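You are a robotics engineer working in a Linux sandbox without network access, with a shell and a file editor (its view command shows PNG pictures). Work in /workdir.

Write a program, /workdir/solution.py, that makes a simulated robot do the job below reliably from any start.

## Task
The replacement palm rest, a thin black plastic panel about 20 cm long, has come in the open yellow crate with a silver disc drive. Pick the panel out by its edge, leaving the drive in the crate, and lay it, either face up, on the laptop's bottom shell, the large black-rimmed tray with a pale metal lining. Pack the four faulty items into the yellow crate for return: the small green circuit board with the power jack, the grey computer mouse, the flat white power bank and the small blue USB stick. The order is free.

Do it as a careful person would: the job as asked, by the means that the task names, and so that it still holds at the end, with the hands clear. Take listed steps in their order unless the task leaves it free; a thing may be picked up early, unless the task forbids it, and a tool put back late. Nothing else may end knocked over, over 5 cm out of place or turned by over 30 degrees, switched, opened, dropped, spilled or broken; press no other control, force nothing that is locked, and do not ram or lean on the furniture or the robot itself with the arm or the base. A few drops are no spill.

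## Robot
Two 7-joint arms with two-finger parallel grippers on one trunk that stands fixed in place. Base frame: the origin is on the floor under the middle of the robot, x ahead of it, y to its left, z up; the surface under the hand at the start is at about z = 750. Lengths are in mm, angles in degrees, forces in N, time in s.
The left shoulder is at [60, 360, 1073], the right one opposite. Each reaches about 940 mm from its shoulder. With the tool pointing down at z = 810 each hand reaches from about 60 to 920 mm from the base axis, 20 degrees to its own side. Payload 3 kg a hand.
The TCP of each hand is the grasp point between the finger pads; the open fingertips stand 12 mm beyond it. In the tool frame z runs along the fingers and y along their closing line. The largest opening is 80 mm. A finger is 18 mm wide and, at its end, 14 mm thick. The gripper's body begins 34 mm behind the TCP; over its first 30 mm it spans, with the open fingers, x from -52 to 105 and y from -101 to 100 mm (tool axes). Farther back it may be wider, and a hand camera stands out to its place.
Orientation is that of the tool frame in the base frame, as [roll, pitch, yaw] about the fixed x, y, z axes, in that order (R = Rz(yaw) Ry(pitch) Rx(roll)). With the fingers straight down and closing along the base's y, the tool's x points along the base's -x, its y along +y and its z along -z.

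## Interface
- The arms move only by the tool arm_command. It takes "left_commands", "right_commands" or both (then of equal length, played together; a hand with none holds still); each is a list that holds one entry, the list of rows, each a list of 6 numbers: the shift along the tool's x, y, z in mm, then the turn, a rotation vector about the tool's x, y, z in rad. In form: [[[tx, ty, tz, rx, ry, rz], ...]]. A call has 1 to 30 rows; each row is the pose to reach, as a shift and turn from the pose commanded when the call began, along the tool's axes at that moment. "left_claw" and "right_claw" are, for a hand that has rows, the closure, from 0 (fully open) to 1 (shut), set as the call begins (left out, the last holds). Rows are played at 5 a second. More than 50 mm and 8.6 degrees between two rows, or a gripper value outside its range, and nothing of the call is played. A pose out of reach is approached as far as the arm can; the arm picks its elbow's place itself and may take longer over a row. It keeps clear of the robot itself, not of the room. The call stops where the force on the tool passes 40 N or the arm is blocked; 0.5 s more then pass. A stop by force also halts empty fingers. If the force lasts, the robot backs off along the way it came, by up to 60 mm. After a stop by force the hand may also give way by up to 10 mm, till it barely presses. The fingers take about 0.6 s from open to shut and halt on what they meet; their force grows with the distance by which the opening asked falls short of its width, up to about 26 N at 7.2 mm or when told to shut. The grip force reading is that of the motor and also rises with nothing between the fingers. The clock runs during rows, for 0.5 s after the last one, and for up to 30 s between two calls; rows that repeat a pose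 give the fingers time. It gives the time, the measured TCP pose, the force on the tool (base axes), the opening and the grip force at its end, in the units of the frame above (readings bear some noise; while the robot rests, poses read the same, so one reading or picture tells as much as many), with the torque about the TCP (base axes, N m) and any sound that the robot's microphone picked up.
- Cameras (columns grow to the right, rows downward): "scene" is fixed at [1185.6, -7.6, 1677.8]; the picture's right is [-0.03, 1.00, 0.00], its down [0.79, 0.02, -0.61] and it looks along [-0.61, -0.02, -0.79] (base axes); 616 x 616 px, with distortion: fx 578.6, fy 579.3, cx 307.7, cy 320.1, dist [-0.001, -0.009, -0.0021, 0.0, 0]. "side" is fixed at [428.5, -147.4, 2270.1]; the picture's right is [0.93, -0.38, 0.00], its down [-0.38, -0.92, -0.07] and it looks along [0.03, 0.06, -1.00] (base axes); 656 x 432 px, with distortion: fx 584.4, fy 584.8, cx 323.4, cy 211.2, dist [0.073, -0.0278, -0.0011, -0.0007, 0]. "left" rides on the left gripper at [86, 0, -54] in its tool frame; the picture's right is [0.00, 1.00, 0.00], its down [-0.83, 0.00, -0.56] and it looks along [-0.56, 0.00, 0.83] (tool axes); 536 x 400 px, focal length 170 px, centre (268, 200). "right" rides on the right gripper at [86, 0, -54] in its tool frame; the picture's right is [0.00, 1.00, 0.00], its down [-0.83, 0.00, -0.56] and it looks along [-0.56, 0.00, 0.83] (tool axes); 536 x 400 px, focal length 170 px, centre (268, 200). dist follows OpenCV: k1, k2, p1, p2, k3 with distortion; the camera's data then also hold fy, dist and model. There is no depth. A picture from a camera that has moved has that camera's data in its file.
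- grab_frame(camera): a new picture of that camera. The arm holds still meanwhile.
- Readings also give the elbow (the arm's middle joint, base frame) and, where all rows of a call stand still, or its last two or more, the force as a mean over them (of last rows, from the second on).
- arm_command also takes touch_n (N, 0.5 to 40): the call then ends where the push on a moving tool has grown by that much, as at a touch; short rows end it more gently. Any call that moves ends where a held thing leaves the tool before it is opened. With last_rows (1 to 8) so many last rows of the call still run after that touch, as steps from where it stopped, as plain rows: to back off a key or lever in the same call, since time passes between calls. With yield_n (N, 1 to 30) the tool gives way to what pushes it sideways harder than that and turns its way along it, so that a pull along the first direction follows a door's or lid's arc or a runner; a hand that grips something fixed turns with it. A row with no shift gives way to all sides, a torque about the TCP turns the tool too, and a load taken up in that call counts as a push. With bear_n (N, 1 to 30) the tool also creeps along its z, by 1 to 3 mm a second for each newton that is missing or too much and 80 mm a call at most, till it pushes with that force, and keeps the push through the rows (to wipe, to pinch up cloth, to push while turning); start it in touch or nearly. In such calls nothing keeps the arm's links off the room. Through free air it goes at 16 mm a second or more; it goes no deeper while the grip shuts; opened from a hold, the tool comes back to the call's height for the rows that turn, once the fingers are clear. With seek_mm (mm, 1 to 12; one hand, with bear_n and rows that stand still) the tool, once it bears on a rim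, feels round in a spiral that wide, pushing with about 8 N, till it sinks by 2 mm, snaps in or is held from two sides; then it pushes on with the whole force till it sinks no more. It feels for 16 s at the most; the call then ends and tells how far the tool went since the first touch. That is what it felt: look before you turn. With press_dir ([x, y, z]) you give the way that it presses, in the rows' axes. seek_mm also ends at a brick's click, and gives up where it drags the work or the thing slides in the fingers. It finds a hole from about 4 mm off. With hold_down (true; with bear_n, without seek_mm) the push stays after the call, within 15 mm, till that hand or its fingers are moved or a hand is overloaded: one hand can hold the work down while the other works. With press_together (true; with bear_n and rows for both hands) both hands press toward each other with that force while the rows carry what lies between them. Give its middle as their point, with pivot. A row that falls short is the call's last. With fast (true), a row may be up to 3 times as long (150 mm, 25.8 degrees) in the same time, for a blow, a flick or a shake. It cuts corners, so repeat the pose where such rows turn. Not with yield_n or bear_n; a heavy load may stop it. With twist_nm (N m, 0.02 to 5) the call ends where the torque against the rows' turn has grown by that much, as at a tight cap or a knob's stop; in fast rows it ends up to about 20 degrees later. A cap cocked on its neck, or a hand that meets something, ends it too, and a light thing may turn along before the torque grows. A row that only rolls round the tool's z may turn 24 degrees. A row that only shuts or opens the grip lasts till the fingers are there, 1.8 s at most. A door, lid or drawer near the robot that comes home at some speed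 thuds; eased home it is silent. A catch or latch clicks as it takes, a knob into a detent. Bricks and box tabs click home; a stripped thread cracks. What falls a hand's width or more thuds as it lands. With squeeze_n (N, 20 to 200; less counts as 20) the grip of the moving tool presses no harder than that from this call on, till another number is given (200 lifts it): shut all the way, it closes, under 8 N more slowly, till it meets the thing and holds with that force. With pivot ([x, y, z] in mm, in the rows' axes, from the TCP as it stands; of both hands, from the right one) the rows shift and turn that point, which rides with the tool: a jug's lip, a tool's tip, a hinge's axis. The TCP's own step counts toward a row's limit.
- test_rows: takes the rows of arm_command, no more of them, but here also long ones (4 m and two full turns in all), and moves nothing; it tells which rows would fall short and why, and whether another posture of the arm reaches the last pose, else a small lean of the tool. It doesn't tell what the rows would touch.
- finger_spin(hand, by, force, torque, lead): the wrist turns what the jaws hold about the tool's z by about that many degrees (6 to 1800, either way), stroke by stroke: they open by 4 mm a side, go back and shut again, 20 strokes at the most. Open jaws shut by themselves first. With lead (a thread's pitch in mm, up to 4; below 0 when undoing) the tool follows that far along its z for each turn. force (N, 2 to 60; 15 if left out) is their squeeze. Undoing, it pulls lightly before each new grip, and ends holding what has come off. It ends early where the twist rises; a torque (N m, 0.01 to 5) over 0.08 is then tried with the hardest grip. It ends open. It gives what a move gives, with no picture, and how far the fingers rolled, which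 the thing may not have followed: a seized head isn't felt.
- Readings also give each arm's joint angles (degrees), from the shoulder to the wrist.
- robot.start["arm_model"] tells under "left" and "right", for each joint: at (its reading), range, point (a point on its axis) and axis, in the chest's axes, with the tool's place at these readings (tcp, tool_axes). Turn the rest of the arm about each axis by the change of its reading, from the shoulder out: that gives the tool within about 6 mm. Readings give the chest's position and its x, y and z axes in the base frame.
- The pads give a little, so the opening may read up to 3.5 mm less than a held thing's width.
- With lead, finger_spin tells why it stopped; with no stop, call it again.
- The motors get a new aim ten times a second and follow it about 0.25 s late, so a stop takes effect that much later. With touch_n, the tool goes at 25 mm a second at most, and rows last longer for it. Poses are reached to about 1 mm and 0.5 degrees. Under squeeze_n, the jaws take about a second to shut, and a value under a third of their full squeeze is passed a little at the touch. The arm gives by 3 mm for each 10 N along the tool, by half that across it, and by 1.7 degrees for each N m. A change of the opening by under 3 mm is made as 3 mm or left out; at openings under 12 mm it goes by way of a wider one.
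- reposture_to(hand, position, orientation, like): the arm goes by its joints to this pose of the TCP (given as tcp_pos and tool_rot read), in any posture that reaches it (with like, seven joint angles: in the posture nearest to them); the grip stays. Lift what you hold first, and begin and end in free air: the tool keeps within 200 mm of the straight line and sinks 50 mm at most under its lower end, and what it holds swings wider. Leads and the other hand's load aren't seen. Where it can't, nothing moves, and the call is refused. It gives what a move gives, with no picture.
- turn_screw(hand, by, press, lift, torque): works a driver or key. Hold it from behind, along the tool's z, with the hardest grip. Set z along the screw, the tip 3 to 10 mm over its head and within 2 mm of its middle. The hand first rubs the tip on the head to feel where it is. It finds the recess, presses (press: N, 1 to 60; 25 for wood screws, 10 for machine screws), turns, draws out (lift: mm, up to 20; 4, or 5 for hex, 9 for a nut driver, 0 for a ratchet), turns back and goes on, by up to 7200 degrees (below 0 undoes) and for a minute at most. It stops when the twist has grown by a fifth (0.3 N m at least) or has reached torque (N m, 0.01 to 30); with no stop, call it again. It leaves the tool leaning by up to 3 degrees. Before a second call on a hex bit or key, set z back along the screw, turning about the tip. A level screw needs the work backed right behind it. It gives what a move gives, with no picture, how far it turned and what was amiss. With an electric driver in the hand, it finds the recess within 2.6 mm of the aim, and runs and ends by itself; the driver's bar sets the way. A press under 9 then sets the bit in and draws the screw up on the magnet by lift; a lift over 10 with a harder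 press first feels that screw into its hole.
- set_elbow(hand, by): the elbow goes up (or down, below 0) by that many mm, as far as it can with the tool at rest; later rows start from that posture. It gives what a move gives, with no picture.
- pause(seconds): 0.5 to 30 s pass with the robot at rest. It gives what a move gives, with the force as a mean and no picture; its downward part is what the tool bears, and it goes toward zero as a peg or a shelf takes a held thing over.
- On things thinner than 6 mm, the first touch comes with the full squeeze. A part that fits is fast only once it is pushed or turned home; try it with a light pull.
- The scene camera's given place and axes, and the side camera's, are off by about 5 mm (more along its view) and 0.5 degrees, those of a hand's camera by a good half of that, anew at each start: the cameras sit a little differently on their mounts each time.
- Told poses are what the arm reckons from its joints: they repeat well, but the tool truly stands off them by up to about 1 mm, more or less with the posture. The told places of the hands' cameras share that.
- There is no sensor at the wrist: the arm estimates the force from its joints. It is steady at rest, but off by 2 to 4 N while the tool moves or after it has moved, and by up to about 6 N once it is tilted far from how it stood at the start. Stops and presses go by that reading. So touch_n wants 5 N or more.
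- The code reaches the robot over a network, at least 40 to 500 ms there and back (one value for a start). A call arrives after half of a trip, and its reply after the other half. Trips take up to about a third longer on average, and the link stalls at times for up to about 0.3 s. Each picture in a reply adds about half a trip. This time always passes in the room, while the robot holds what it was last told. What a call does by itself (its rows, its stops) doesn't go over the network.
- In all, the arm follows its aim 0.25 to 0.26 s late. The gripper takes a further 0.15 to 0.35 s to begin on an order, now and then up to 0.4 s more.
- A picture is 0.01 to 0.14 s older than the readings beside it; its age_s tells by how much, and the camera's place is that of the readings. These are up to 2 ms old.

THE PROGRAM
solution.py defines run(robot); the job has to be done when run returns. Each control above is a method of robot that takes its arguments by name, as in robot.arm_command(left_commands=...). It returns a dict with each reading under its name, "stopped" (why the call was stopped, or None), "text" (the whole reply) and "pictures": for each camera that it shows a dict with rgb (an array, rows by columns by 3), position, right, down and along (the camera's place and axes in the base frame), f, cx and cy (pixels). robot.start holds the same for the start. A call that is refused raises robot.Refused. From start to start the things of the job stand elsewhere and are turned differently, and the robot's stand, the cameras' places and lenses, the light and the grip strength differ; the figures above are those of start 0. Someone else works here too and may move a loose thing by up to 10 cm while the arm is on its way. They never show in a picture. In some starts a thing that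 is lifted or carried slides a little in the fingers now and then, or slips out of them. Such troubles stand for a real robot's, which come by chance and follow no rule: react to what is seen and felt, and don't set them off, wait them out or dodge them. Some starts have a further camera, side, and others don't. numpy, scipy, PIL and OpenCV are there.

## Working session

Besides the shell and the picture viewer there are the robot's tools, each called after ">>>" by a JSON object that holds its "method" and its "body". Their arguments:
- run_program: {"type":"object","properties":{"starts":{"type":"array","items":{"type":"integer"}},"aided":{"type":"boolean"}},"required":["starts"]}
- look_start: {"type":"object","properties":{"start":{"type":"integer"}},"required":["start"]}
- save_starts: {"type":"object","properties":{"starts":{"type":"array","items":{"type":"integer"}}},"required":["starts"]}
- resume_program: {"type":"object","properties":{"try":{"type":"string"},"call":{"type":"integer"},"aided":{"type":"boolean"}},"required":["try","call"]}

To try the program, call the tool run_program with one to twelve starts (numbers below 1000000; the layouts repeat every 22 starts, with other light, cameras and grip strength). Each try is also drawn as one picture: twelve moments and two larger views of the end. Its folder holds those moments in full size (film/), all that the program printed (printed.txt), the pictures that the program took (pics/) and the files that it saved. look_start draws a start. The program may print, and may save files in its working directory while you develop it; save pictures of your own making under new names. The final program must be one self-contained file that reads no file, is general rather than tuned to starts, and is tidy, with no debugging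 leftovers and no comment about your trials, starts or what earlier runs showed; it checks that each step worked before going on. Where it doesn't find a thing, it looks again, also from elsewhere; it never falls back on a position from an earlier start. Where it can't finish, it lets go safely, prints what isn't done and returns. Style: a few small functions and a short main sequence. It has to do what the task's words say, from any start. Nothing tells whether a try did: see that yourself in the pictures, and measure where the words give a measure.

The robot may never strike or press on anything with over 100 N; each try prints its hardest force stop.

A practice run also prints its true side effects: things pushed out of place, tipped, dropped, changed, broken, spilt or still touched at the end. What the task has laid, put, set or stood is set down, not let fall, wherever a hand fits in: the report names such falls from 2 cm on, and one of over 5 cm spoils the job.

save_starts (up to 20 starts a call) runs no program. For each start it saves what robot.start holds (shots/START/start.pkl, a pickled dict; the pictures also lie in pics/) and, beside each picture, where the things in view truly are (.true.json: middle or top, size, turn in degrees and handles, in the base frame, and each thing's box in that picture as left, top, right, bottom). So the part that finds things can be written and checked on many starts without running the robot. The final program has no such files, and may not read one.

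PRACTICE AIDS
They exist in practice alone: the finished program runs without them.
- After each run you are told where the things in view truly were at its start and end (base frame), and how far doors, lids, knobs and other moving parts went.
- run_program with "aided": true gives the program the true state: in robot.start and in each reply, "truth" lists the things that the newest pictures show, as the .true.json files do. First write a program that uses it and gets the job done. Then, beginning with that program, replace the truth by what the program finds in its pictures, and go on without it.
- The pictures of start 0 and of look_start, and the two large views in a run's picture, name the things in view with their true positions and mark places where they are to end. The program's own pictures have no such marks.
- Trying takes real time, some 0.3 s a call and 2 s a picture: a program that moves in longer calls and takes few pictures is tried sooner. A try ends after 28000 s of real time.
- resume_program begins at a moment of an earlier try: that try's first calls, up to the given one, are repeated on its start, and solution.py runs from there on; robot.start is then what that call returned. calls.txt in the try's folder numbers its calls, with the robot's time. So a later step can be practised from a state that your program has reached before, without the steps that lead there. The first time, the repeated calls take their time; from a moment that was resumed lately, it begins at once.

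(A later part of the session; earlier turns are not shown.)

>>> {"method": "run_program", "body": {"starts": [200,201,202,203,204,205,206,207,208,209,210,211]}}

```text
start 200: the program ran to its end; ended at 353 s after 153 calls; force stops 0; side effects: none; picture: runs/037_start200/film.png
truly, at the start (base frame, mm): palm rest middle [360.0, -50.0, 881.0], turned 180.0 degrees; laptop bottom shell middle [731.0, -17.0, 775.0], turned 90.0 degrees; power bank middle [434.0, 476.0, 757.0], turned 99.0 degrees; parts bin middle [394.0, -112.0, 812.0], turned 118.0 degrees; power jack board middle [326.0, 148.0, 757.0], turned -44.0 degrees; computer mouse middle [465.0, -319.0, 769.0], turned 131.0 degrees; usb stick middle [514.0, 115.0, 754.0], turned -148.0 degrees; disc drive tray middle [352.0, -69.0, 889.0], slid to 0.0 (shut 0.0, open 95.0); disc drive middle [356.0, -58.0, 890.0], turned -173.0 degrees; tweezers leg middle [552.0, 253.0, 754.0], turned to -0.0 degrees (shut 0.0, open 6.0); tweezers middle [558.0, 256.0, 754.0], turned 90.0 degrees; soldering iron cord middle [732.0, -277.0, 777.0]; soldering iron plug middle [615.0, -470.0, 807.0], turned 90.0 degrees; steel parts dish middle [630.0, 300.0, 759.0], turned 86.0 degrees; display hinge rail middle [790.0, -215.0, 754.0], turned 177.0 degrees
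truly, at the end (base frame, mm): palm rest middle [746.0, -11.0, 784.0], turned 90.0 degrees; laptop bottom shell middle [731.0, -17.0, 775.0], turned 90.0 degrees; power bank middle [396.0, -117.0, 782.0], turned 28.0 degrees; parts bin middle [397.0, -117.0, 812.0], turned 118.0 degrees; power jack board middle [461.0, -123.0, 774.0], turned -68.0 degrees; computer mouse middle [397.0, -120.0, 809.0], turned -148.0 degrees; usb stick middle [436.0, -68.0, 771.0], turned -62.0 degrees
truly, parts that move: disc drive tray slides from 0 (shut) to 95 (open) mm: 0 at the start, 0 to 0 on the way, 0 at the end; tweezers leg turns from 0 (shut) to 6 (open) degrees: -0 at the start, -0 to -0 on the way, -0 at the end; bit case lid turns from 0 (shut) to 180 (open) degrees: 180 at the start, 180 to 180 on the way, 180 at the end; bench socket switch turns from -14 (shut) to 14 (open) degrees: -14 at the start, -14 to -14 on the way, -14 at the end; fan rotor turns from 0 (shut) to 360 (open) degrees: 0 at the start, 0 to 0 on the way, 0 at the end; multimeter dial turns from 0 (shut) to 120 (open) degrees: 0 at the start, 0 to 0 on the way, 0 at the end
Setback: the left arm was stopped: stopped in row 5 (left hand): the held thing left the tool; the commanded pose is now the measured one

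start 201: the program ran to its end; ended at 367 s after 155 calls; force stops 0; side effects: none; picture: runs/037_start201/film.png
truly, at the start (base frame, mm): palm rest middle [460.0, 50.0, 881.0], turned 180.0 degrees; laptop bottom shell middle [831.0, 83.0, 775.0], turned 90.0 degrees; power bank middle [485.0, 436.0, 758.0], turned 167.0 degrees; parts bin middle [518.0, -41.0, 812.0], turned -4.0 degrees; power jack board middle [637.0, 182.0, 757.0], turned -179.0 degrees; computer mouse middle [478.0, -305.0, 769.0], turned 118.0 degrees; usb stick middle [602.0, 253.0, 754.0], turned -142.0 degrees; disc drive middle [456.0, 42.0, 890.0], turned -173.0 degrees; disc drive tray middle [452.0, 31.0, 889.0], slid to 0.0 (shut 0.0, open 95.0); tweezers leg middle [652.0, 353.0, 754.0], turned to -0.0 degrees (shut 0.0, open 6.0); tweezers middle [658.0, 356.0, 754.0], turned 90.0 degrees
truly, at the end (base frame, mm): palm rest middle [826.0, 66.0, 786.0], turned -84.0 degrees; laptop bottom shell middle [831.0, 83.0, 775.0], turned 90.0 degrees; power bank middle [525.0, -41.0, 782.0], turned 87.0 degrees; parts bin middle [524.0, -42.0, 812.0], turned -3.0 degrees; power jack board middle [488.0, -93.0, 774.0], turned 177.0 degrees; computer mouse middle [516.0, -37.0, 808.0], turned 87.0 degrees; usb stick middle [486.0, -138.0, 758.0], turned 169.0 degrees
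truly, parts that move: disc drive tray slides from 0 (shut) to 95 (open) mm: 0 at the start, 0 to 0 on the way, 0 at the end; tweezers leg turns from 0 (shut) to 6 (open) degrees: -0 at the start, -0 to -0 on the way, -0 at the end; bench socket switch turns from -14 (shut) to 14 (open) degrees: -14 at the start, -14 to -14 on the way, -14 at the end; disc drive eject button slides from 0 (shut) to 2 (open) mm: -0 at the start, -0 to -0 on the way, -0 at the end; bit case lid turns from 0 (shut) to 180 (open) degrees: 180 at the start, 180 to 180 on the way, 180 at the end; fan rotor turns from 0 (shut) to 360 (open) degrees: 0 at the start, 0 to 0 on the way, 0 at the end
Setback: the right arm was stopped: stopped in row 5 (right hand): the held thing left the tool; the commanded pose is now the measured one

start 202: the program ran to its end; ended at 403 s after 165 calls; force stops 0; side effects: none; picture: runs/037_start202/film.png
truly, at the start (base frame, mm): palm rest middle [360.0, -50.0, 881.0], turned 180.0 degrees; laptop bottom shell middle [731.0, -17.0, 775.0], turned 90.0 degrees; power bank middle [305.0, 483.0, 757.0], turned 167.0 degrees; parts bin middle [440.0, -77.0, 812.0], turned -163.0 degrees; power jack board middle [407.0, 142.0, 757.0], turned 132.0 degrees; computer mouse middle [375.0, -288.0, 769.0], turned -5.0 degrees; usb stick middle [352.0, 243.0, 754.0], turned -1.0 degrees; disc drive middle [356.0, -58.0, 890.0], turned -173.0 degrees; disc drive tray middle [352.0, -69.0, 889.0], slid to 0.0 (shut 0.0, open 95.0); tweezers leg middle [552.0, 253.0, 754.0], turned to -0.0 degrees (shut 0.0, open 6.0); tweezers middle [558.0, 256.0, 754.0], turned 90.0 degrees; steel parts dish middle [630.0, 300.0, 759.0], turned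 86.0 degrees; small plastic cup middle [600.0, 480.0, 772.0], turned 90.0 degrees; foam swab middle [618.0, 534.0, 753.0], turned 1.0 degrees; modem card middle [778.0, 265.0, 754.0], turned 78.0 degrees; multimeter dial middle [669.0, 600.0, 783.0], turned to 0.0 degrees (shut 0.0, open 120.0)
truly, at the end (base frame, mm): palm rest middle [734.0, -27.0, 787.0], turned -179.0 degrees; laptop bottom shell middle [731.0, -17.0, 775.0], turned 90.0 degrees; power bank middle [430.0, -80.0, 782.0], turned 107.0 degrees; parts bin middle [430.0, -80.0, 812.0], turned -163.0 degrees; power jack board middle [381.0, -31.0, 783.0], turned -162.0 degrees; computer mouse middle [427.0, -78.0, 809.0], turned 97.0 degrees; usb stick middle [393.0, -23.0, 771.0], turned 17.0 degrees
truly, parts that move: disc drive tray slides from 0 (shut) to 95 (open) mm: 0 at the start, 0 to 0 on the way, 0 at the end; tweezers leg turns from 0 (shut) to 6 (open) degrees: -0 at the start, -0 to -0 on the way, -0 at the end; multimeter dial turns from 0 (shut) to 120 (open) degrees: 0 at the start, 0 to 0 on the way, 0 at the end; bit case lid turns from 0 (shut) to 180 (open) degrees: 180 at the start, 180 to 180 on the way, 180 at the end; bench socket switch turns from -14 (shut) to 14 (open) degrees: -14 at the start, -14 to -14 on the way, -14 at the end; fan rotor turns from 0 (shut) to 360 (open) degrees: 0 at the start, 0 to 0 on the way, 0 at the end
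Setback: the left arm was stopped: stopped in row 4 (left hand): the held thing left the tool; the commanded pose is now the measured one

start 203: the program ran to its end; ended at 329 s after 145 calls; force stops 0; side effects: none; picture: runs/037_start203/film.png
truly, at the start (base frame, mm): palm rest middle [360.0, -50.0, 881.0], turned -180.0 degrees; laptop bottom shell middle [731.0, -17.0, 775.0], turned 90.0 degrees; power bank middle [375.0, 356.0, 758.0], turned 112.0 degrees; parts bin middle [406.0, -104.0, 812.0], turned 35.0 degrees; power jack board middle [295.0, 130.0, 757.0], turned 120.0 degrees; computer mouse middle [489.0, -402.0, 769.0], turned 143.0 degrees; usb stick middle [380.0, 269.0, 754.0], turned 168.0 degrees; tweezers middle [558.0, 256.0, 754.0], turned 90.0 degrees; tweezers leg middle [552.0, 253.0, 754.0], turned to -0.0 degrees (shut 0.0, open 6.0); disc drive middle [356.0, -58.0, 890.0], turned -173.0 degrees; disc drive tray middle [352.0, -69.0, 889.0], slid to 0.0 (shut 0.0, open 95.0); steel parts dish middle [630.0, 300.0, 759.0], turned 86.0 degrees; soldering iron cord middle [732.0, -277.0, 777.0]; soldering iron plug middle [615.0, -470.0, 807.0], turned 90.0 degrees; small plastic cup middle [600.0, 480.0, 772.0], turned 90.0 degrees
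truly, at the end (base frame, mm): palm rest middle [734.0, -26.0, 786.0], turned -87.0 degrees; laptop bottom shell middle [731.0, -17.0, 775.0], turned 90.0 degrees; power bank middle [399.0, -108.0, 782.0], turned -56.0 degrees; parts bin middle [400.0, -109.0, 812.0], turned 34.0 degrees; power jack board middle [397.0, -170.0, 779.0], turned 23.0 degrees; computer mouse middle [404.0, -105.0, 808.0], turned 130.0 degrees; usb stick middle [408.0, -183.0, 771.0], turned -147.0 degrees
truly, parts that move: tweezers leg turns from 0 (shut) to 6 (open) degrees: -0 at the start, -0 to -0 on the way, -0 at the end; disc drive tray slides from 0 (shut) to 95 (open) mm: 0 at the start, 0 to 0 on the way, 0 at the end; bit case lid turns from 0 (shut) to 180 (open) degrees: 180 at the start, 180 to 180 on the way, 180 at the end; bench socket switch turns from -14 (shut) to 14 (open) degrees: -14 at the start, -14 to -14 on the way, -14 at the end; fan rotor turns from 0 (shut) to 360 (open) degrees: 0 at the start, 0 to 0 on the way, 0 at the end; multimeter dial turns from 0 (shut) to 120 (open) degrees: 0 at the start, 0 to 0 on the way, 0 at the end

start 204: the program ran to its end; ended at 383 s after 165 calls; force stops 0; side effects: none; picture: runs/037_start204/film.png
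truly, at the start (base frame, mm): palm rest middle [410.0, 0.0, 881.0], turned 180.0 degrees; laptop bottom shell middle [781.0, 33.0, 775.0], turned 90.0 degrees; power bank middle [541.0, 528.0, 758.0], turned -171.0 degrees; parts bin middle [454.0, 16.0, 812.0], turned -99.0 degrees; power jack board middle [387.0, 185.0, 757.0], turned 10.0 degrees; computer mouse middle [405.0, -365.0, 769.0], turned 15.0 degrees; usb stick middle [529.0, 174.0, 754.0], turned 112.0 degrees; disc drive middle [406.0, -8.0, 890.0], turned -173.0 degrees; disc drive tray middle [402.0, -19.0, 889.0], slid to 0.0 (shut 0.0, open 95.0); soldering iron cord middle [782.0, -227.0, 777.0]; laptop display middle [796.0, 19.0, 758.0], turned 90.0 degrees; display hinge rail middle [840.0, -165.0, 754.0], turned 177.0 degrees; tweezers leg middle [602.0, 303.0, 754.0], turned to -0.0 degrees (shut 0.0, open 6.0); tweezers middle [608.0, 306.0, 754.0], turned 90.0 degrees; copper braid coil middle [893.0, -183.0, 752.0], turned 90.0 degrees; white aerial wire middle [908.0, -40.0, 762.0]
truly, at the end (base frame, mm): palm rest middle [778.0, 48.0, 785.0], turned 179.0 degrees; laptop bottom shell middle [781.0, 33.0, 775.0], turned 90.0 degrees; power bank middle [454.0, 21.0, 782.0], turned 172.0 degrees; parts bin middle [455.0, 21.0, 812.0], turned -98.0 degrees; power jack board middle [389.0, -7.0, 783.0], turned 78.0 degrees; computer mouse middle [455.0, 23.0, 809.0], turned -11.0 degrees; usb stick middle [386.0, 9.0, 771.0], turned 82.0 degrees
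truly, parts that move: disc drive tray slides from 0 (shut) to 95 (open) mm: 0 at the start, 0 to 0 on the way, 0 at the end; tweezers leg turns from 0 (shut) to 6 (open) degrees: -0 at the start, -0 to -0 on the way, -0 at the end; bit case lid turns from 0 (shut) to 180 (open) degrees: 180 at the start, 180 to 180 on the way, 180 at the end; bench socket switch turns from -14 (shut) to 14 (open) degrees: -14 at the start, -14 to -14 on the way, -14 at the end; disc drive eject button slides from 0 (shut) to 2 (open) mm: -0 at the start, -0 to -0 on the way, -0 at the end; fan rotor turns from 0 (shut) to 360 (open) degrees: 0 at the start, 0 to 0 on the way, 0 at the end; hinge leaf turns from 0 (shut) to 175 (open) degrees: -0 at the start, -0 to -0 on the way, -0 at the end; multimeter dial turns from 0 (shut) to 120 (open) degrees: 0 at the start, 0 to 0 on the way, 0 at the end
Setback: the power bank has moved

start 205: the program ran to its end; ended at 384 s after 147 calls; force stops 0; side effects: none; picture: runs/037_start205/film.png
truly, at the start (base frame, mm): palm rest middle [310.0, -50.0, 881.0], turned -180.0 degrees; laptop bottom shell middle [681.0, -17.0, 775.0], turned 90.0 degrees; power bank middle [296.0, 521.0, 757.0], turned -162.0 degrees; parts bin middle [298.0, -131.0, 812.0], turned -2.0 degrees; power jack board middle [411.0, 189.0, 757.0], turned -166.0 degrees; computer mouse middle [337.0, -522.0, 769.0], turned -149.0 degrees; usb stick middle [366.0, 271.0, 754.0], turned 40.0 degrees; disc drive middle [306.0, -58.0, 890.0], turned -173.0 degrees; disc drive tray middle [302.0, -69.0, 889.0], slid to 0.0 (shut 0.0, open 95.0); soldering iron cord middle [682.0, -277.0, 777.0]; laptop display middle [696.0, -31.0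, 758.0], turned 90.0 degrees; soldering iron plug middle [565.0, -470.0, 807.0], turned 90.0 degrees; display hinge rail middle [740.0, -215.0, 754.0], turned 177.0 degrees; steel parts dish middle [580.0, 300.0, 759.0], turned 86.0 degrees; tweezers middle [508.0, 256.0, 754.0], turned 90.0 degrees; tweezers leg middle [502.0, 253.0, 754.0], turned to -0.0 degrees (shut 0.0, open 6.0)
truly, at the end (base frame, mm): palm rest middle [681.0, -3.0, 785.0], turned 92.0 degrees; laptop bottom shell middle [681.0, -17.0, 775.0], turned 90.0 degrees; power bank middle [290.0, -169.0, 796.0], turned 87.0 degrees; parts bin middle [292.0, -131.0, 812.0], turned -3.0 degrees; power jack board middle [271.0, -187.0, 783.0], turned 177.0 degrees; computer mouse middle [299.0, -148.0, 820.0], turned -86.0 degrees; usb stick middle [284.0, -192.0, 771.0], turned -3.0 degrees
truly, parts that move: disc drive tray slides from 0 (shut) to 95 (open) mm: 0 at the start, 0 to 0 on the way, 0 at the end; tweezers leg turns from 0 (shut) to 6 (open) degrees: -0 at the start, -0 to -0 on the way, -0 at the end; bit case lid turns from 0 (shut) to 180 (open) degrees: 180 at the start, 180 to 180 on the way, 180 at the end; bench socket switch turns from -14 (shut) to 14 (open) degrees: -14 at the start, -14 to -14 on the way, -14 at the end; fan rotor turns from 0 (shut) to 360 (open) degrees: 0 at the start, 0 to 0 on the way, 0 at the end; hinge leaf turns from 0 (shut) to 175 (open) degrees: -0 at the start, -0 to -0 on the way, -0 at the end; multimeter dial turns from 0 (shut) to 120 (open) degrees: 0 at the start, 0 to 0 on the way, 0 at the end; board holder jaw slides from 0 (shut) to 60 (open) mm: -0 at the start, -0 to -0 on the way, -0 at the end

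start 206: the program ran to its end; ended at 348 s after 162 calls; force stops 0; side effects: none; picture: runs/037_start206/film.png
truly, at the start (base frame, mm): palm rest middle [360.0, -50.0, 881.0], turned -180.0 degrees; laptop bottom shell middle [731.0, -17.0, 775.0], turned 90.0 degrees; power bank middle [468.0, 434.0, 758.0], turned -91.0 degrees; parts bin middle [400.0, -120.0, 812.0], turned 43.0 degrees; power jack board middle [387.0, 208.0, 757.0], turned 31.0 degrees; computer mouse middle [457.0, -330.0, 769.0], turned -86.0 degrees; usb stick middle [320.0, 95.0, 754.0], turned -139.0 degrees; disc drive middle [356.0, -58.0, 890.0], turned -173.0 degrees; disc drive tray middle [352.0, -69.0, 889.0], slid to 0.0 (shut 0.0, open 95.0); tweezers leg middle [552.0, 253.0, 754.0], turned to -0.0 degrees (shut 0.0, open 6.0); tweezers middle [558.0, 256.0, 754.0], turned 90.0 degrees; soldering iron cord middle [732.0, -277.0, 777.0]; steel parts dish middle [630.0, 300.0, 759.0], turned 86.0 degrees; laptop display middle [746.0, -31.0, 758.0], turned 90.0 degrees; display hinge rail middle [791.0, -215.0, 754.0], turned 177.0 degrees; small plastic cup middle [600.0, 480.0, 772.0], turned 90.0 degrees
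truly, at the end (base frame, mm): palm rest middle [732.0, -14.0, 786.0], turned 90.0 degrees; laptop bottom shell middle [731.0, -17.0, 775.0], turned 90.0 degrees; power bank middle [395.0, -124.0, 790.0], turned 133.0 degrees; parts bin middle [395.0, -124.0, 812.0], turned 43.0 degrees; power jack board middle [408.0, -185.0, 783.0], turned 43.0 degrees; computer mouse middle [385.0, -130.0, 817.0], turned -45.0 degrees; usb stick middle [414.0, -187.0, 771.0], turned -136.0 degrees
truly, parts that move: disc drive tray slides from 0 (shut) to 95 (open) mm: 0 at the start, 0 to 0 on the way, 0 at the end; tweezers leg turns from 0 (shut) to 6 (open) degrees: -0 at the start, -0 to -0 on the way, -0 at the end; bit case lid turns from 0 (shut) to 180 (open) degrees: 180 at the start, 180 to 180 on the way, 180 at the end; bench socket switch turns from -14 (shut) to 14 (open) degrees: -14 at the start, -14 to -14 on the way, -14 at the end; fan rotor turns from 0 (shut) to 360 (open) degrees: 0 at the start, 0 to 0 on the way, 0 at the end; multimeter dial turns from 0 (shut) to 120 (open) degrees: 0 at the start, 0 to 0 on the way, 0 at the end
Setback: the left arm was stopped: stopped in row 3 (left hand): the held thing left the tool; the commanded pose is now the measured one

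start 207: the program ran to its end; ended at 398 s after 146 calls; force stops 0; side effects: none; picture: runs/037_start207/film.png
truly, at the start (base frame, mm): palm rest middle [460.0, -50.0, 881.0], turned -180.0 degrees; laptop bottom shell middle [831.0, -17.0, 775.0], turned 90.0 degrees; power bank middle [441.0, 454.0, 757.0], turned -85.0 degrees; parts bin middle [445.0, -106.0, 812.0], turned -177.0 degrees; power jack board middle [398.0, 216.0, 757.0], turned -152.0 degrees; computer mouse middle [436.0, -336.0, 769.0], turned 24.0 degrees; usb stick middle [486.0, 163.0, 754.0], turned 20.0 degrees; disc drive tray middle [452.0, -69.0, 889.0], slid to 0.0 (shut 0.0, open 95.0); disc drive middle [456.0, -58.0, 890.0], turned -173.0 degrees; tweezers leg middle [652.0, 253.0, 754.0], turned to -0.0 degrees (shut 0.0, open 6.0); tweezers middle [658.0, 256.0, 754.0], turned 90.0 degrees; steel parts dish middle [730.0, 300.0, 759.0], turned 86.0 degrees; small plastic cup middle [700.0, 480.0, 772.0], turned 90.0 degrees; foam swab middle [718.0, 534.0, 753.0], turned 1.0 degrees; modem card middle [878.0, 265.0, 754.0], turned 78.0 degrees; laptop speaker middle [883.0, 224.0, 756.0], turned 105.0 degrees
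truly, at the end (base frame, mm): palm rest middle [830.0, -15.0, 788.0], turned 177.0 degrees; laptop bottom shell middle [831.0, -17.0, 775.0], turned 90.0 degrees; power bank middle [440.0, -105.0, 782.0], turned -86.0 degrees; parts bin middle [440.0, -106.0, 812.0], turned -176.0 degrees; power jack board middle [403.0, -50.0, 783.0], turned -175.0 degrees; computer mouse middle [434.0, -107.0, 809.0], turned 90.0 degrees; usb stick middle [418.0, -42.0, 771.0], turned 2.0 degrees
truly, parts that move: disc drive tray slides from 0 (shut) to 95 (open) mm: 0 at the start, 0 to 0 on the way, 0 at the end; tweezers leg turns from 0 (shut) to 6 (open) degrees: -0 at the start, -0 to -0 on the way, -0 at the end; bit case lid turns from 0 (shut) to 180 (open) degrees: 180 at the start, 180 to 180 on the way, 180 at the end; disc drive eject button slides from 0 (shut) to 2 (open) mm: -0 at the start, -0 to -0 on the way, -0 at the end; fan rotor turns from 0 (shut) to 360 (open) degrees: 0 at the start, 0 to 0 on the way, 0 at the end; multimeter dial turns from 0 (shut) to 120 (open) degrees: 0 at the start, 0 to 0 on the way, 0 at the end; bench socket switch turns from -14 (shut) to 14 (open) degrees: -14 at the start, -14 to -14 on the way, -14 at the end

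start 208: the program ran to its end; ended at 392 s after 173 calls; force stops 0; side effects: none; picture: runs/037_start208/film.png
truly, at the start (base frame, mm): palm rest middle [468.0, -41.0, 839.0], turned -164.0 degrees; laptop bottom shell middle [831.0, -17.0, 775.0], turned 90.0 degrees; power bank middle [478.0, 343.0, 758.0], turned 97.0 degrees; parts bin middle [548.0, 52.0, 812.0], turned -178.0 degrees; power jack board middle [403.0, 183.0, 757.0], turned 170.0 degrees; computer mouse middle [469.0, -404.0, 769.0], turned -47.0 degrees; usb stick middle [503.0, 220.0, 754.0], turned 63.0 degrees; tweezers leg middle [652.0, 253.0, 754.0], turned to -0.0 degrees (shut 0.0, open 6.0); tweezers middle [658.0, 256.0, 754.0], turned 90.0 degrees; steel parts dish middle [730.0, 300.0, 759.0], turned 86.0 degrees; small plastic cup middle [700.0, 480.0, 772.0], turned 90.0 degrees; disc drive tray middle [397.0, -91.0, 755.0], slid to 0.0 (shut 0.0, open 95.0); disc drive middle [398.0, -80.0, 756.0], turned -162.0 degrees
truly, at the end (base frame, mm): palm rest middle [829.0, 1.0, 785.0], turned 89.0 degrees; laptop bottom shell middle [831.0, -17.0, 775.0], turned 90.0 degrees; power bank middle [554.0, 55.0, 772.0], turned -86.0 degrees; parts bin middle [554.0, 52.0, 812.0], turned -176.0 degrees; power jack board middle [514.0, 110.0, 770.0], turned -176.0 degrees; computer mouse middle [563.0, 53.0, 798.0], turned -86.0 degrees; usb stick middle [526.0, 117.0, 758.0], turned 14.0 degrees
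truly, parts that move: tweezers leg turns from 0 (shut) to 6 (open) degrees: -0 at the start, -0 to -0 on the way, -0 at the end; disc drive tray slides from 0 (shut) to 95 (open) mm: 0 at the start, 0 to 0 on the way, 0 at the end; bit case lid turns from 0 (shut) to 180 (open) degrees: 180 at the start, 180 to 180 on the way, 180 at the end; fan rotor turns from 0 (shut) to 360 (open) degrees: 0 at the start, 0 to 0 on the way, 0 at the end; hinge leaf turns from 0 (shut) to 175 (open) degrees: -0 at the start, -0 to -0 on the way, -0 at the end; multimeter dial turns from 0 (shut) to 120 (open) degrees: 0 at the start, 0 to 0 on the way, 0 at the end; bench socket switch turns from -14 (shut) to 14 (open) degrees: -14 at the start, -14 to -14 on the way, -14 at the end; disc drive eject button slides from 0 (shut) to 2 (open) mm: -0 at the start, -0 to -0 on the way, -0 at the end
The drive is not seen lying in the crate; it is left where it is.
Setback: the power bank has moved

start 209: the program ran to its end; ended at 378 s after 159 calls; force stops 0; side effects: none; picture: runs/037_start209/film.png
truly, at the start (base frame, mm): palm rest middle [311.0, -37.0, 841.0], turned -179.0 degrees; laptop bottom shell middle [681.0, 33.0, 775.0], turned 90.0 degrees; power bank middle [395.0, 302.0, 758.0], turned -87.0 degrees; parts bin middle [326.0, -77.0, 812.0], turned -89.0 degrees; power jack board middle [256.0, 160.0, 757.0], turned 19.0 degrees; computer mouse middle [285.0, -367.0, 769.0], turned -69.0 degrees; usb stick middle [340.0, 164.0, 754.0], turned -71.0 degrees; disc drive middle [317.0, -80.0, 808.0], turned -179.0 degrees; tweezers middle [508.0, 306.0, 754.0], turned 90.0 degrees; tweezers leg middle [502.0, 303.0, 754.0],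 turned to -0.0 degrees (shut 0.0, open 6.0)
truly, at the end (base frame, mm): palm rest middle [681.0, 54.0, 789.0], turned 2.0 degrees; laptop bottom shell middle [681.0, 33.0, 775.0], turned 90.0 degrees; power bank middle [328.0, -77.0, 782.0], turned -179.0 degrees; parts bin middle [326.0, -77.0, 812.0], turned -89.0 degrees; power jack board middle [238.0, -46.0, 762.0], turned -89.0 degrees; computer mouse middle [328.0, -75.0, 809.0], turned -174.0 degrees; usb stick middle [268.0, -59.0, 771.0], turned -88.0 degrees
truly, parts that move: tweezers leg turns from 0 (shut) to 6 (open) degrees: -0 at the start, -0 to -0 on the way, -0 at the end; bit case lid turns from 0 (shut) to 180 (open) degrees: 180 at the start, 180 to 180 on the way, 180 at the end; fan rotor turns from 0 (shut) to 360 (open) degrees: 0 at the start, 0 to 0 on the way, 0 at the end; disc drive tray slides from 0 (shut) to 95 (open) mm: 0 at the start, 0 to 0 on the way, 0 at the end; bench socket switch turns from -14 (shut) to 14 (open) degrees: -14 at the start, -14 to -14 on the way, -14 at the end; hinge leaf turns from 0 (shut) to 175 (open) degrees: -0 at the start, -0 to -0 on the way, -0 at the end
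Setback: the left arm was stopped: stopped in row 6 (left hand): the held thing left the tool; the commanded pose is now the measured one

start 210: the program ran to its end; ended at 334 s after 149 calls; force stops 0; side effects: none; picture: runs/037_start210/film.png
truly, at the start (base frame, mm): palm rest middle [414.0, -26.0, 847.0], turned -175.0 degrees; laptop bottom shell middle [781.0, 33.0, 775.0], turned 90.0 degrees; power bank middle [428.0, 360.0, 758.0], turned -136.0 degrees; parts bin middle [425.0, -75.0, 812.0], turned 95.0 degrees; power jack board middle [550.0, 156.0, 757.0], turned 173.0 degrees; computer mouse middle [489.0, -406.0, 769.0], turned -154.0 degrees; usb stick middle [501.0, 229.0, 754.0], turned 142.0 degrees; tweezers leg middle [602.0, 303.0, 754.0], turned to -0.0 degrees (shut 0.0, open 6.0); tweezers middle [608.0, 306.0, 754.0], turned 90.0 degrees; steel parts dish middle [680.0, 350.0, 759.0], turned 86.0 degrees; soldering iron plug middle [665.0, -420.0, 807.0], turned 90.0 degrees; small plastic cup middle [650.0, 530.0, 772.0], turned 90.0 degrees; soldering iron cord middle [782.0, -227.0, 777.0]; modem card middle [828.0, 315.0, 754.0], turned 78.0 degrees; laptop speaker middle [833.0, 274.0, 756.0], turned 105.0 degrees; disc drive middle [414.0, -53.0, 816.0], turned -175.0 degrees
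truly, at the end (base frame, mm): palm rest middle [780.0, 45.0, 784.0], turned 175.0 degrees; laptop bottom shell middle [781.0, 33.0, 775.0], turned 90.0 degrees; power bank middle [460.0, -72.0, 790.0], turned -175.0 degrees; parts bin middle [425.0, -75.0, 812.0], turned 95.0 degrees; power jack board middle [476.0, -45.0, 774.0], turned 95.0 degrees; computer mouse middle [440.0, -71.0, 815.0], turned 6.0 degrees; usb stick middle [513.0, -32.0, 758.0], turned 91.0 degrees
truly, parts that move: tweezers leg turns from 0 (shut) to 6 (open) degrees: -0 at the start, -0 to -0 on the way, -0 at the end; bit case lid turns from 0 (shut) to 180 (open) degrees: 180 at the start, 180 to 180 on the way, 180 at the end; disc drive tray slides from 0 (shut) to 95 (open) mm: 0 at the start, 0 to 0 on the way, 0 at the end; bench socket switch turns from -14 (shut) to 14 (open) degrees: -14 at the start, -14 to -14 on the way, -14 at the end; fan rotor turns from 0 (shut) to 360 (open) degrees: 0 at the start, 0 to 0 on the way, 0 at the end; hinge leaf turns from 0 (shut) to 175 (open) degrees: -0 at the start, -0 to -0 on the way, -0 at the end

start 211: the program ran to its end; ended at 385 s after 169 calls; force stops 0; side effects: none; picture: runs/037_start211/film.png
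truly, at the start (base frame, mm): palm rest middle [360.0, -50.0, 881.0], turned -180.0 degrees; laptop bottom shell middle [731.0, -17.0, 775.0], turned 90.0 degrees; power bank middle [442.0, 369.0, 758.0], turned 77.0 degrees; parts bin middle [380.0, -6.0, 812.0], turned 118.0 degrees; power jack board middle [305.0, 261.0, 757.0], turned -90.0 degrees; computer mouse middle [413.0, -518.0, 769.0], turned -95.0 degrees; usb stick middle [484.0, 212.0, 754.0], turned 171.0 degrees; disc drive tray middle [352.0, -69.0, 889.0], slid to 0.0 (shut 0.0, open 95.0); disc drive middle [356.0, -58.0, 890.0], turned -173.0 degrees; tweezers leg middle [552.0, 253.0, 754.0], turned to -0.0 degrees (shut 0.0, open 6.0); tweezers middle [558.0, 256.0, 754.0], turned 90.0 degrees; steel parts dish middle [630.0, 300.0, 759.0], turned 86.0 degrees; small plastic cup middle [600.0, 480.0, 772.0], turned 90.0 degrees; modem card middle [778.0, 265.0, 754.0], turned 78.0 degrees; laptop speaker middle [783.0, 224.0, 756.0], turned 105.0 degrees; soldering iron plug middle [615.0, -470.0, 807.0], turned 90.0 degrees
truly, at the end (base frame, mm): palm rest middle [750.0, -15.0, 782.0], turned -90.0 degrees; laptop bottom shell middle [731.0, -17.0, 775.0], turned 90.0 degrees; power bank middle [377.0, 2.0, 789.0], turned 29.0 degrees; parts bin middle [378.0, 3.0, 812.0], turned 119.0 degrees; power jack board middle [454.0, 5.0, 762.0], turned -51.0 degrees; computer mouse middle [380.0, 0.0, 816.0], turned 27.0 degrees; usb stick middle [437.0, 73.0, 758.0], turned 144.0 degrees
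truly, parts that move: disc drive tray slides from 0 (shut) to 95 (open) mm: 0 at the start, 0 to 0 on the way, 0 at the end; tweezers leg turns from 0 (shut) to 6 (open) degrees: -0 at the start, -0 to -0 on the way, -0 at the end; bit case lid turns from 0 (shut) to 180 (open) degrees: 180 at the start, 180 to 180 on the way, 180 at the end; bench socket switch turns from -14 (shut) to 14 (open) degrees: -14 at the start, -14 to -14 on the way, -14 at the end; fan rotor turns from 0 (shut) to 360 (open) degrees: 0 at the start, 0 to 0 on the way, -0 at the end; board holder jaw slides from 0 (shut) to 60 (open) mm: -0 at the start, -0 to -0 on the way, -0 at the end
Setback: the left arm was stopped: stopped in row 4 (left hand): the held thing left the tool; the commanded pose is now the measured one
Setback: the right arm was stopped: stopped in row 4 (right hand): the held thing left the tool; the commanded pose is now the measured one
```

```bash
cd /workdir; cp solution.py /tmp/final_037.py; ls runs | grep -v '^0[2-3][0-9]' | tr '\n' ' '; echo; ls dev; for d in runs/00[0-9]_* runs/01[0-4]_*; do n=${d##*start}; m=$((n%22)); case $m in 1|10|15|16|19) echo "== $d $(wc -l < $d/calls.txt) calls"; head -c 300 $d/printed.txt | head -4;; esac; done
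```

```text
003_start15 004_start1 005_start3 006_start1 007_start3 008_start10 008_start15 009_start1 009_start3 010_start3 011_start3 012_start10 012_start21 013_start21 014_start12 014_start16 015_start44 015_start45 015_start46 015_start47 015_start48 015_start49 015_start50 015_start51 015_start52 015_start53 015_start54 016_start55 016_start56 016_start57 016_start58 016_start59 016_start60 016_start61 016_start62 016_start63 016_start64 016_start65 017_start2 018_start1 018_start11 018_start8 019_start0 019_start16 019_start5 019_start6 
d.py
ds.py
e1.py
e2.py
env.py
expA.py
expB.py
fits.pkl
hook.py
lg
lib0.py
mont.py
mounts.pkl
off.py
pn
rv.py
slides.py
slips.py
slips2.py
t1.py
t10.py
t11.py
t12.py
t13.py
t14.py
t15.py
t16.py
t17.py
t18.py
t19.py
t2.py
t20.py
t21.py
t22.py
t23.py
t24.py
t25.py
t26.py
t27.py
t28.py
t3.py
t30.py
t31.py
t32.py
t4.py
t5.py
t6.py
t6.txt
t7.py
t8.py
t9.py
tab.py
vis.py
x_hold.py
== runs/003_start15 1 calls
time: 5.7
left_tcp_pos: [648.7, 259.1, 1175.4]
left_tool_rot: [-180.0, 0.0, 180.0]
left_contact_force: [-0.2, -0.1, -0.1]
== runs/004_start1  calls
== runs/006_start1 15 calls
 left 1.8 [449.8, 420.1, 1149.7] [-179.8, 0.0, 180.0] F [1.8, 0.5, 0.0] T [0.08, 0.06, -0.09] w 80.0 0.0 None []
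 right 4.2 [435.9, -100.4, 970.6] [-179.8, -31.8, 179.9] F [-2.3, -0.8, 0.3] T [0.2, -0.3, 0.05] w 80.0 0.0 None []
 right 7.1 [325.3, -101.3, 966.3] [179.6, 5.8, 179.8] F [-1.1, -0.6, 0.== runs/008_start10 18 calls
 right 2.4 [449.5, -450.8, 1150.2] [179.8, 0.2, -179.9] F [-2.5, 0.3, 0.1] T [-0.07, -0.13, -0.07] w 80.0 0.1 None []
 left 5.2 [403.2, -66.9, 997.6] [179.9, -32.2, 134.9] F [-1.3, -1.0, 0.9] T [0.26, -0.3, -0.29] w 80.0 0.0 None []
a [('palm rest', [468.0, -41.0, 839.0], -164.0, 84, [750.0, 928.0])== runs/008_start15 18 calls
 right 2.1 [449.3, -450.3, 1150.2] [179.9, 0.0, -179.9] F [0.2, 0.0, 2.5] T [-0.01, 0.33, -0.49] w 80.0 0.0 None []
 left 5.8 [267.0, -123.8, 990.7] [179.8, -32.0, 135.0] F [0.5, -0.7, -0.5] T [0.13, -0.04, -0.04] w 80.0 0.0 None []
a [('palm rest', [332.0, -98.0, 832.0], 179.0, 63, [750.0, 914.0]),== runs/009_start1 7 calls
   STOP stopped in row 3 (left hand): the force on the tool changed  [307.4, 176.8, 775.0] [1.8, 0.0, -0.6]
dragged [([361.0, 10.0, 836.0], -170.0, 48), ([415.0, 167.0, 756.0], -163.0, 0), ([400.0, -101.0, 812.0], -71.0, 0)] [1.4, 0.2, 1.1]
== runs/012_start10 19 calls
    [25.2, -18.4, 27.5, 165.8, -120.9, 22.3, 61.9]
under (468, -41, 839, -164, 84) (398, -80, 756, -162, 0) (548, 52, 812, -178, 0)
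lifted (465, -42, 839, -162, 90) (416, -74, 796, -163, 40) (548, 52, 812, -178, 0)
pinched (467, -42, 839, 18, 92) (417, -73, 796, -162, 39) (549, 53, 812, -178, 0)
== runs/014_start16 20 calls
    [23.2, 18.6, 14.2, 103.8, 16.4, 76.6, -46.3]
at (395, -44, 832, -167, 63) (359, -56, 804, -167, 52) (490, 7, 812, 13, 0) [0.0]
grip (394, -44, 832, -167, 63) (359, -56, 804, -167, 52) (490, 7, 812, 13, 0) [0.0]
40 (411, -40, 867, -167, 63) (358, -56, 804, -167, 52) (490, 7, 812, 13, 0) [0.0]bash: runs/004_start1/calls.txt: No such file or directory
head: cannot open 'runs/004_start1/printed.txt' for reading: No such file or directory
```

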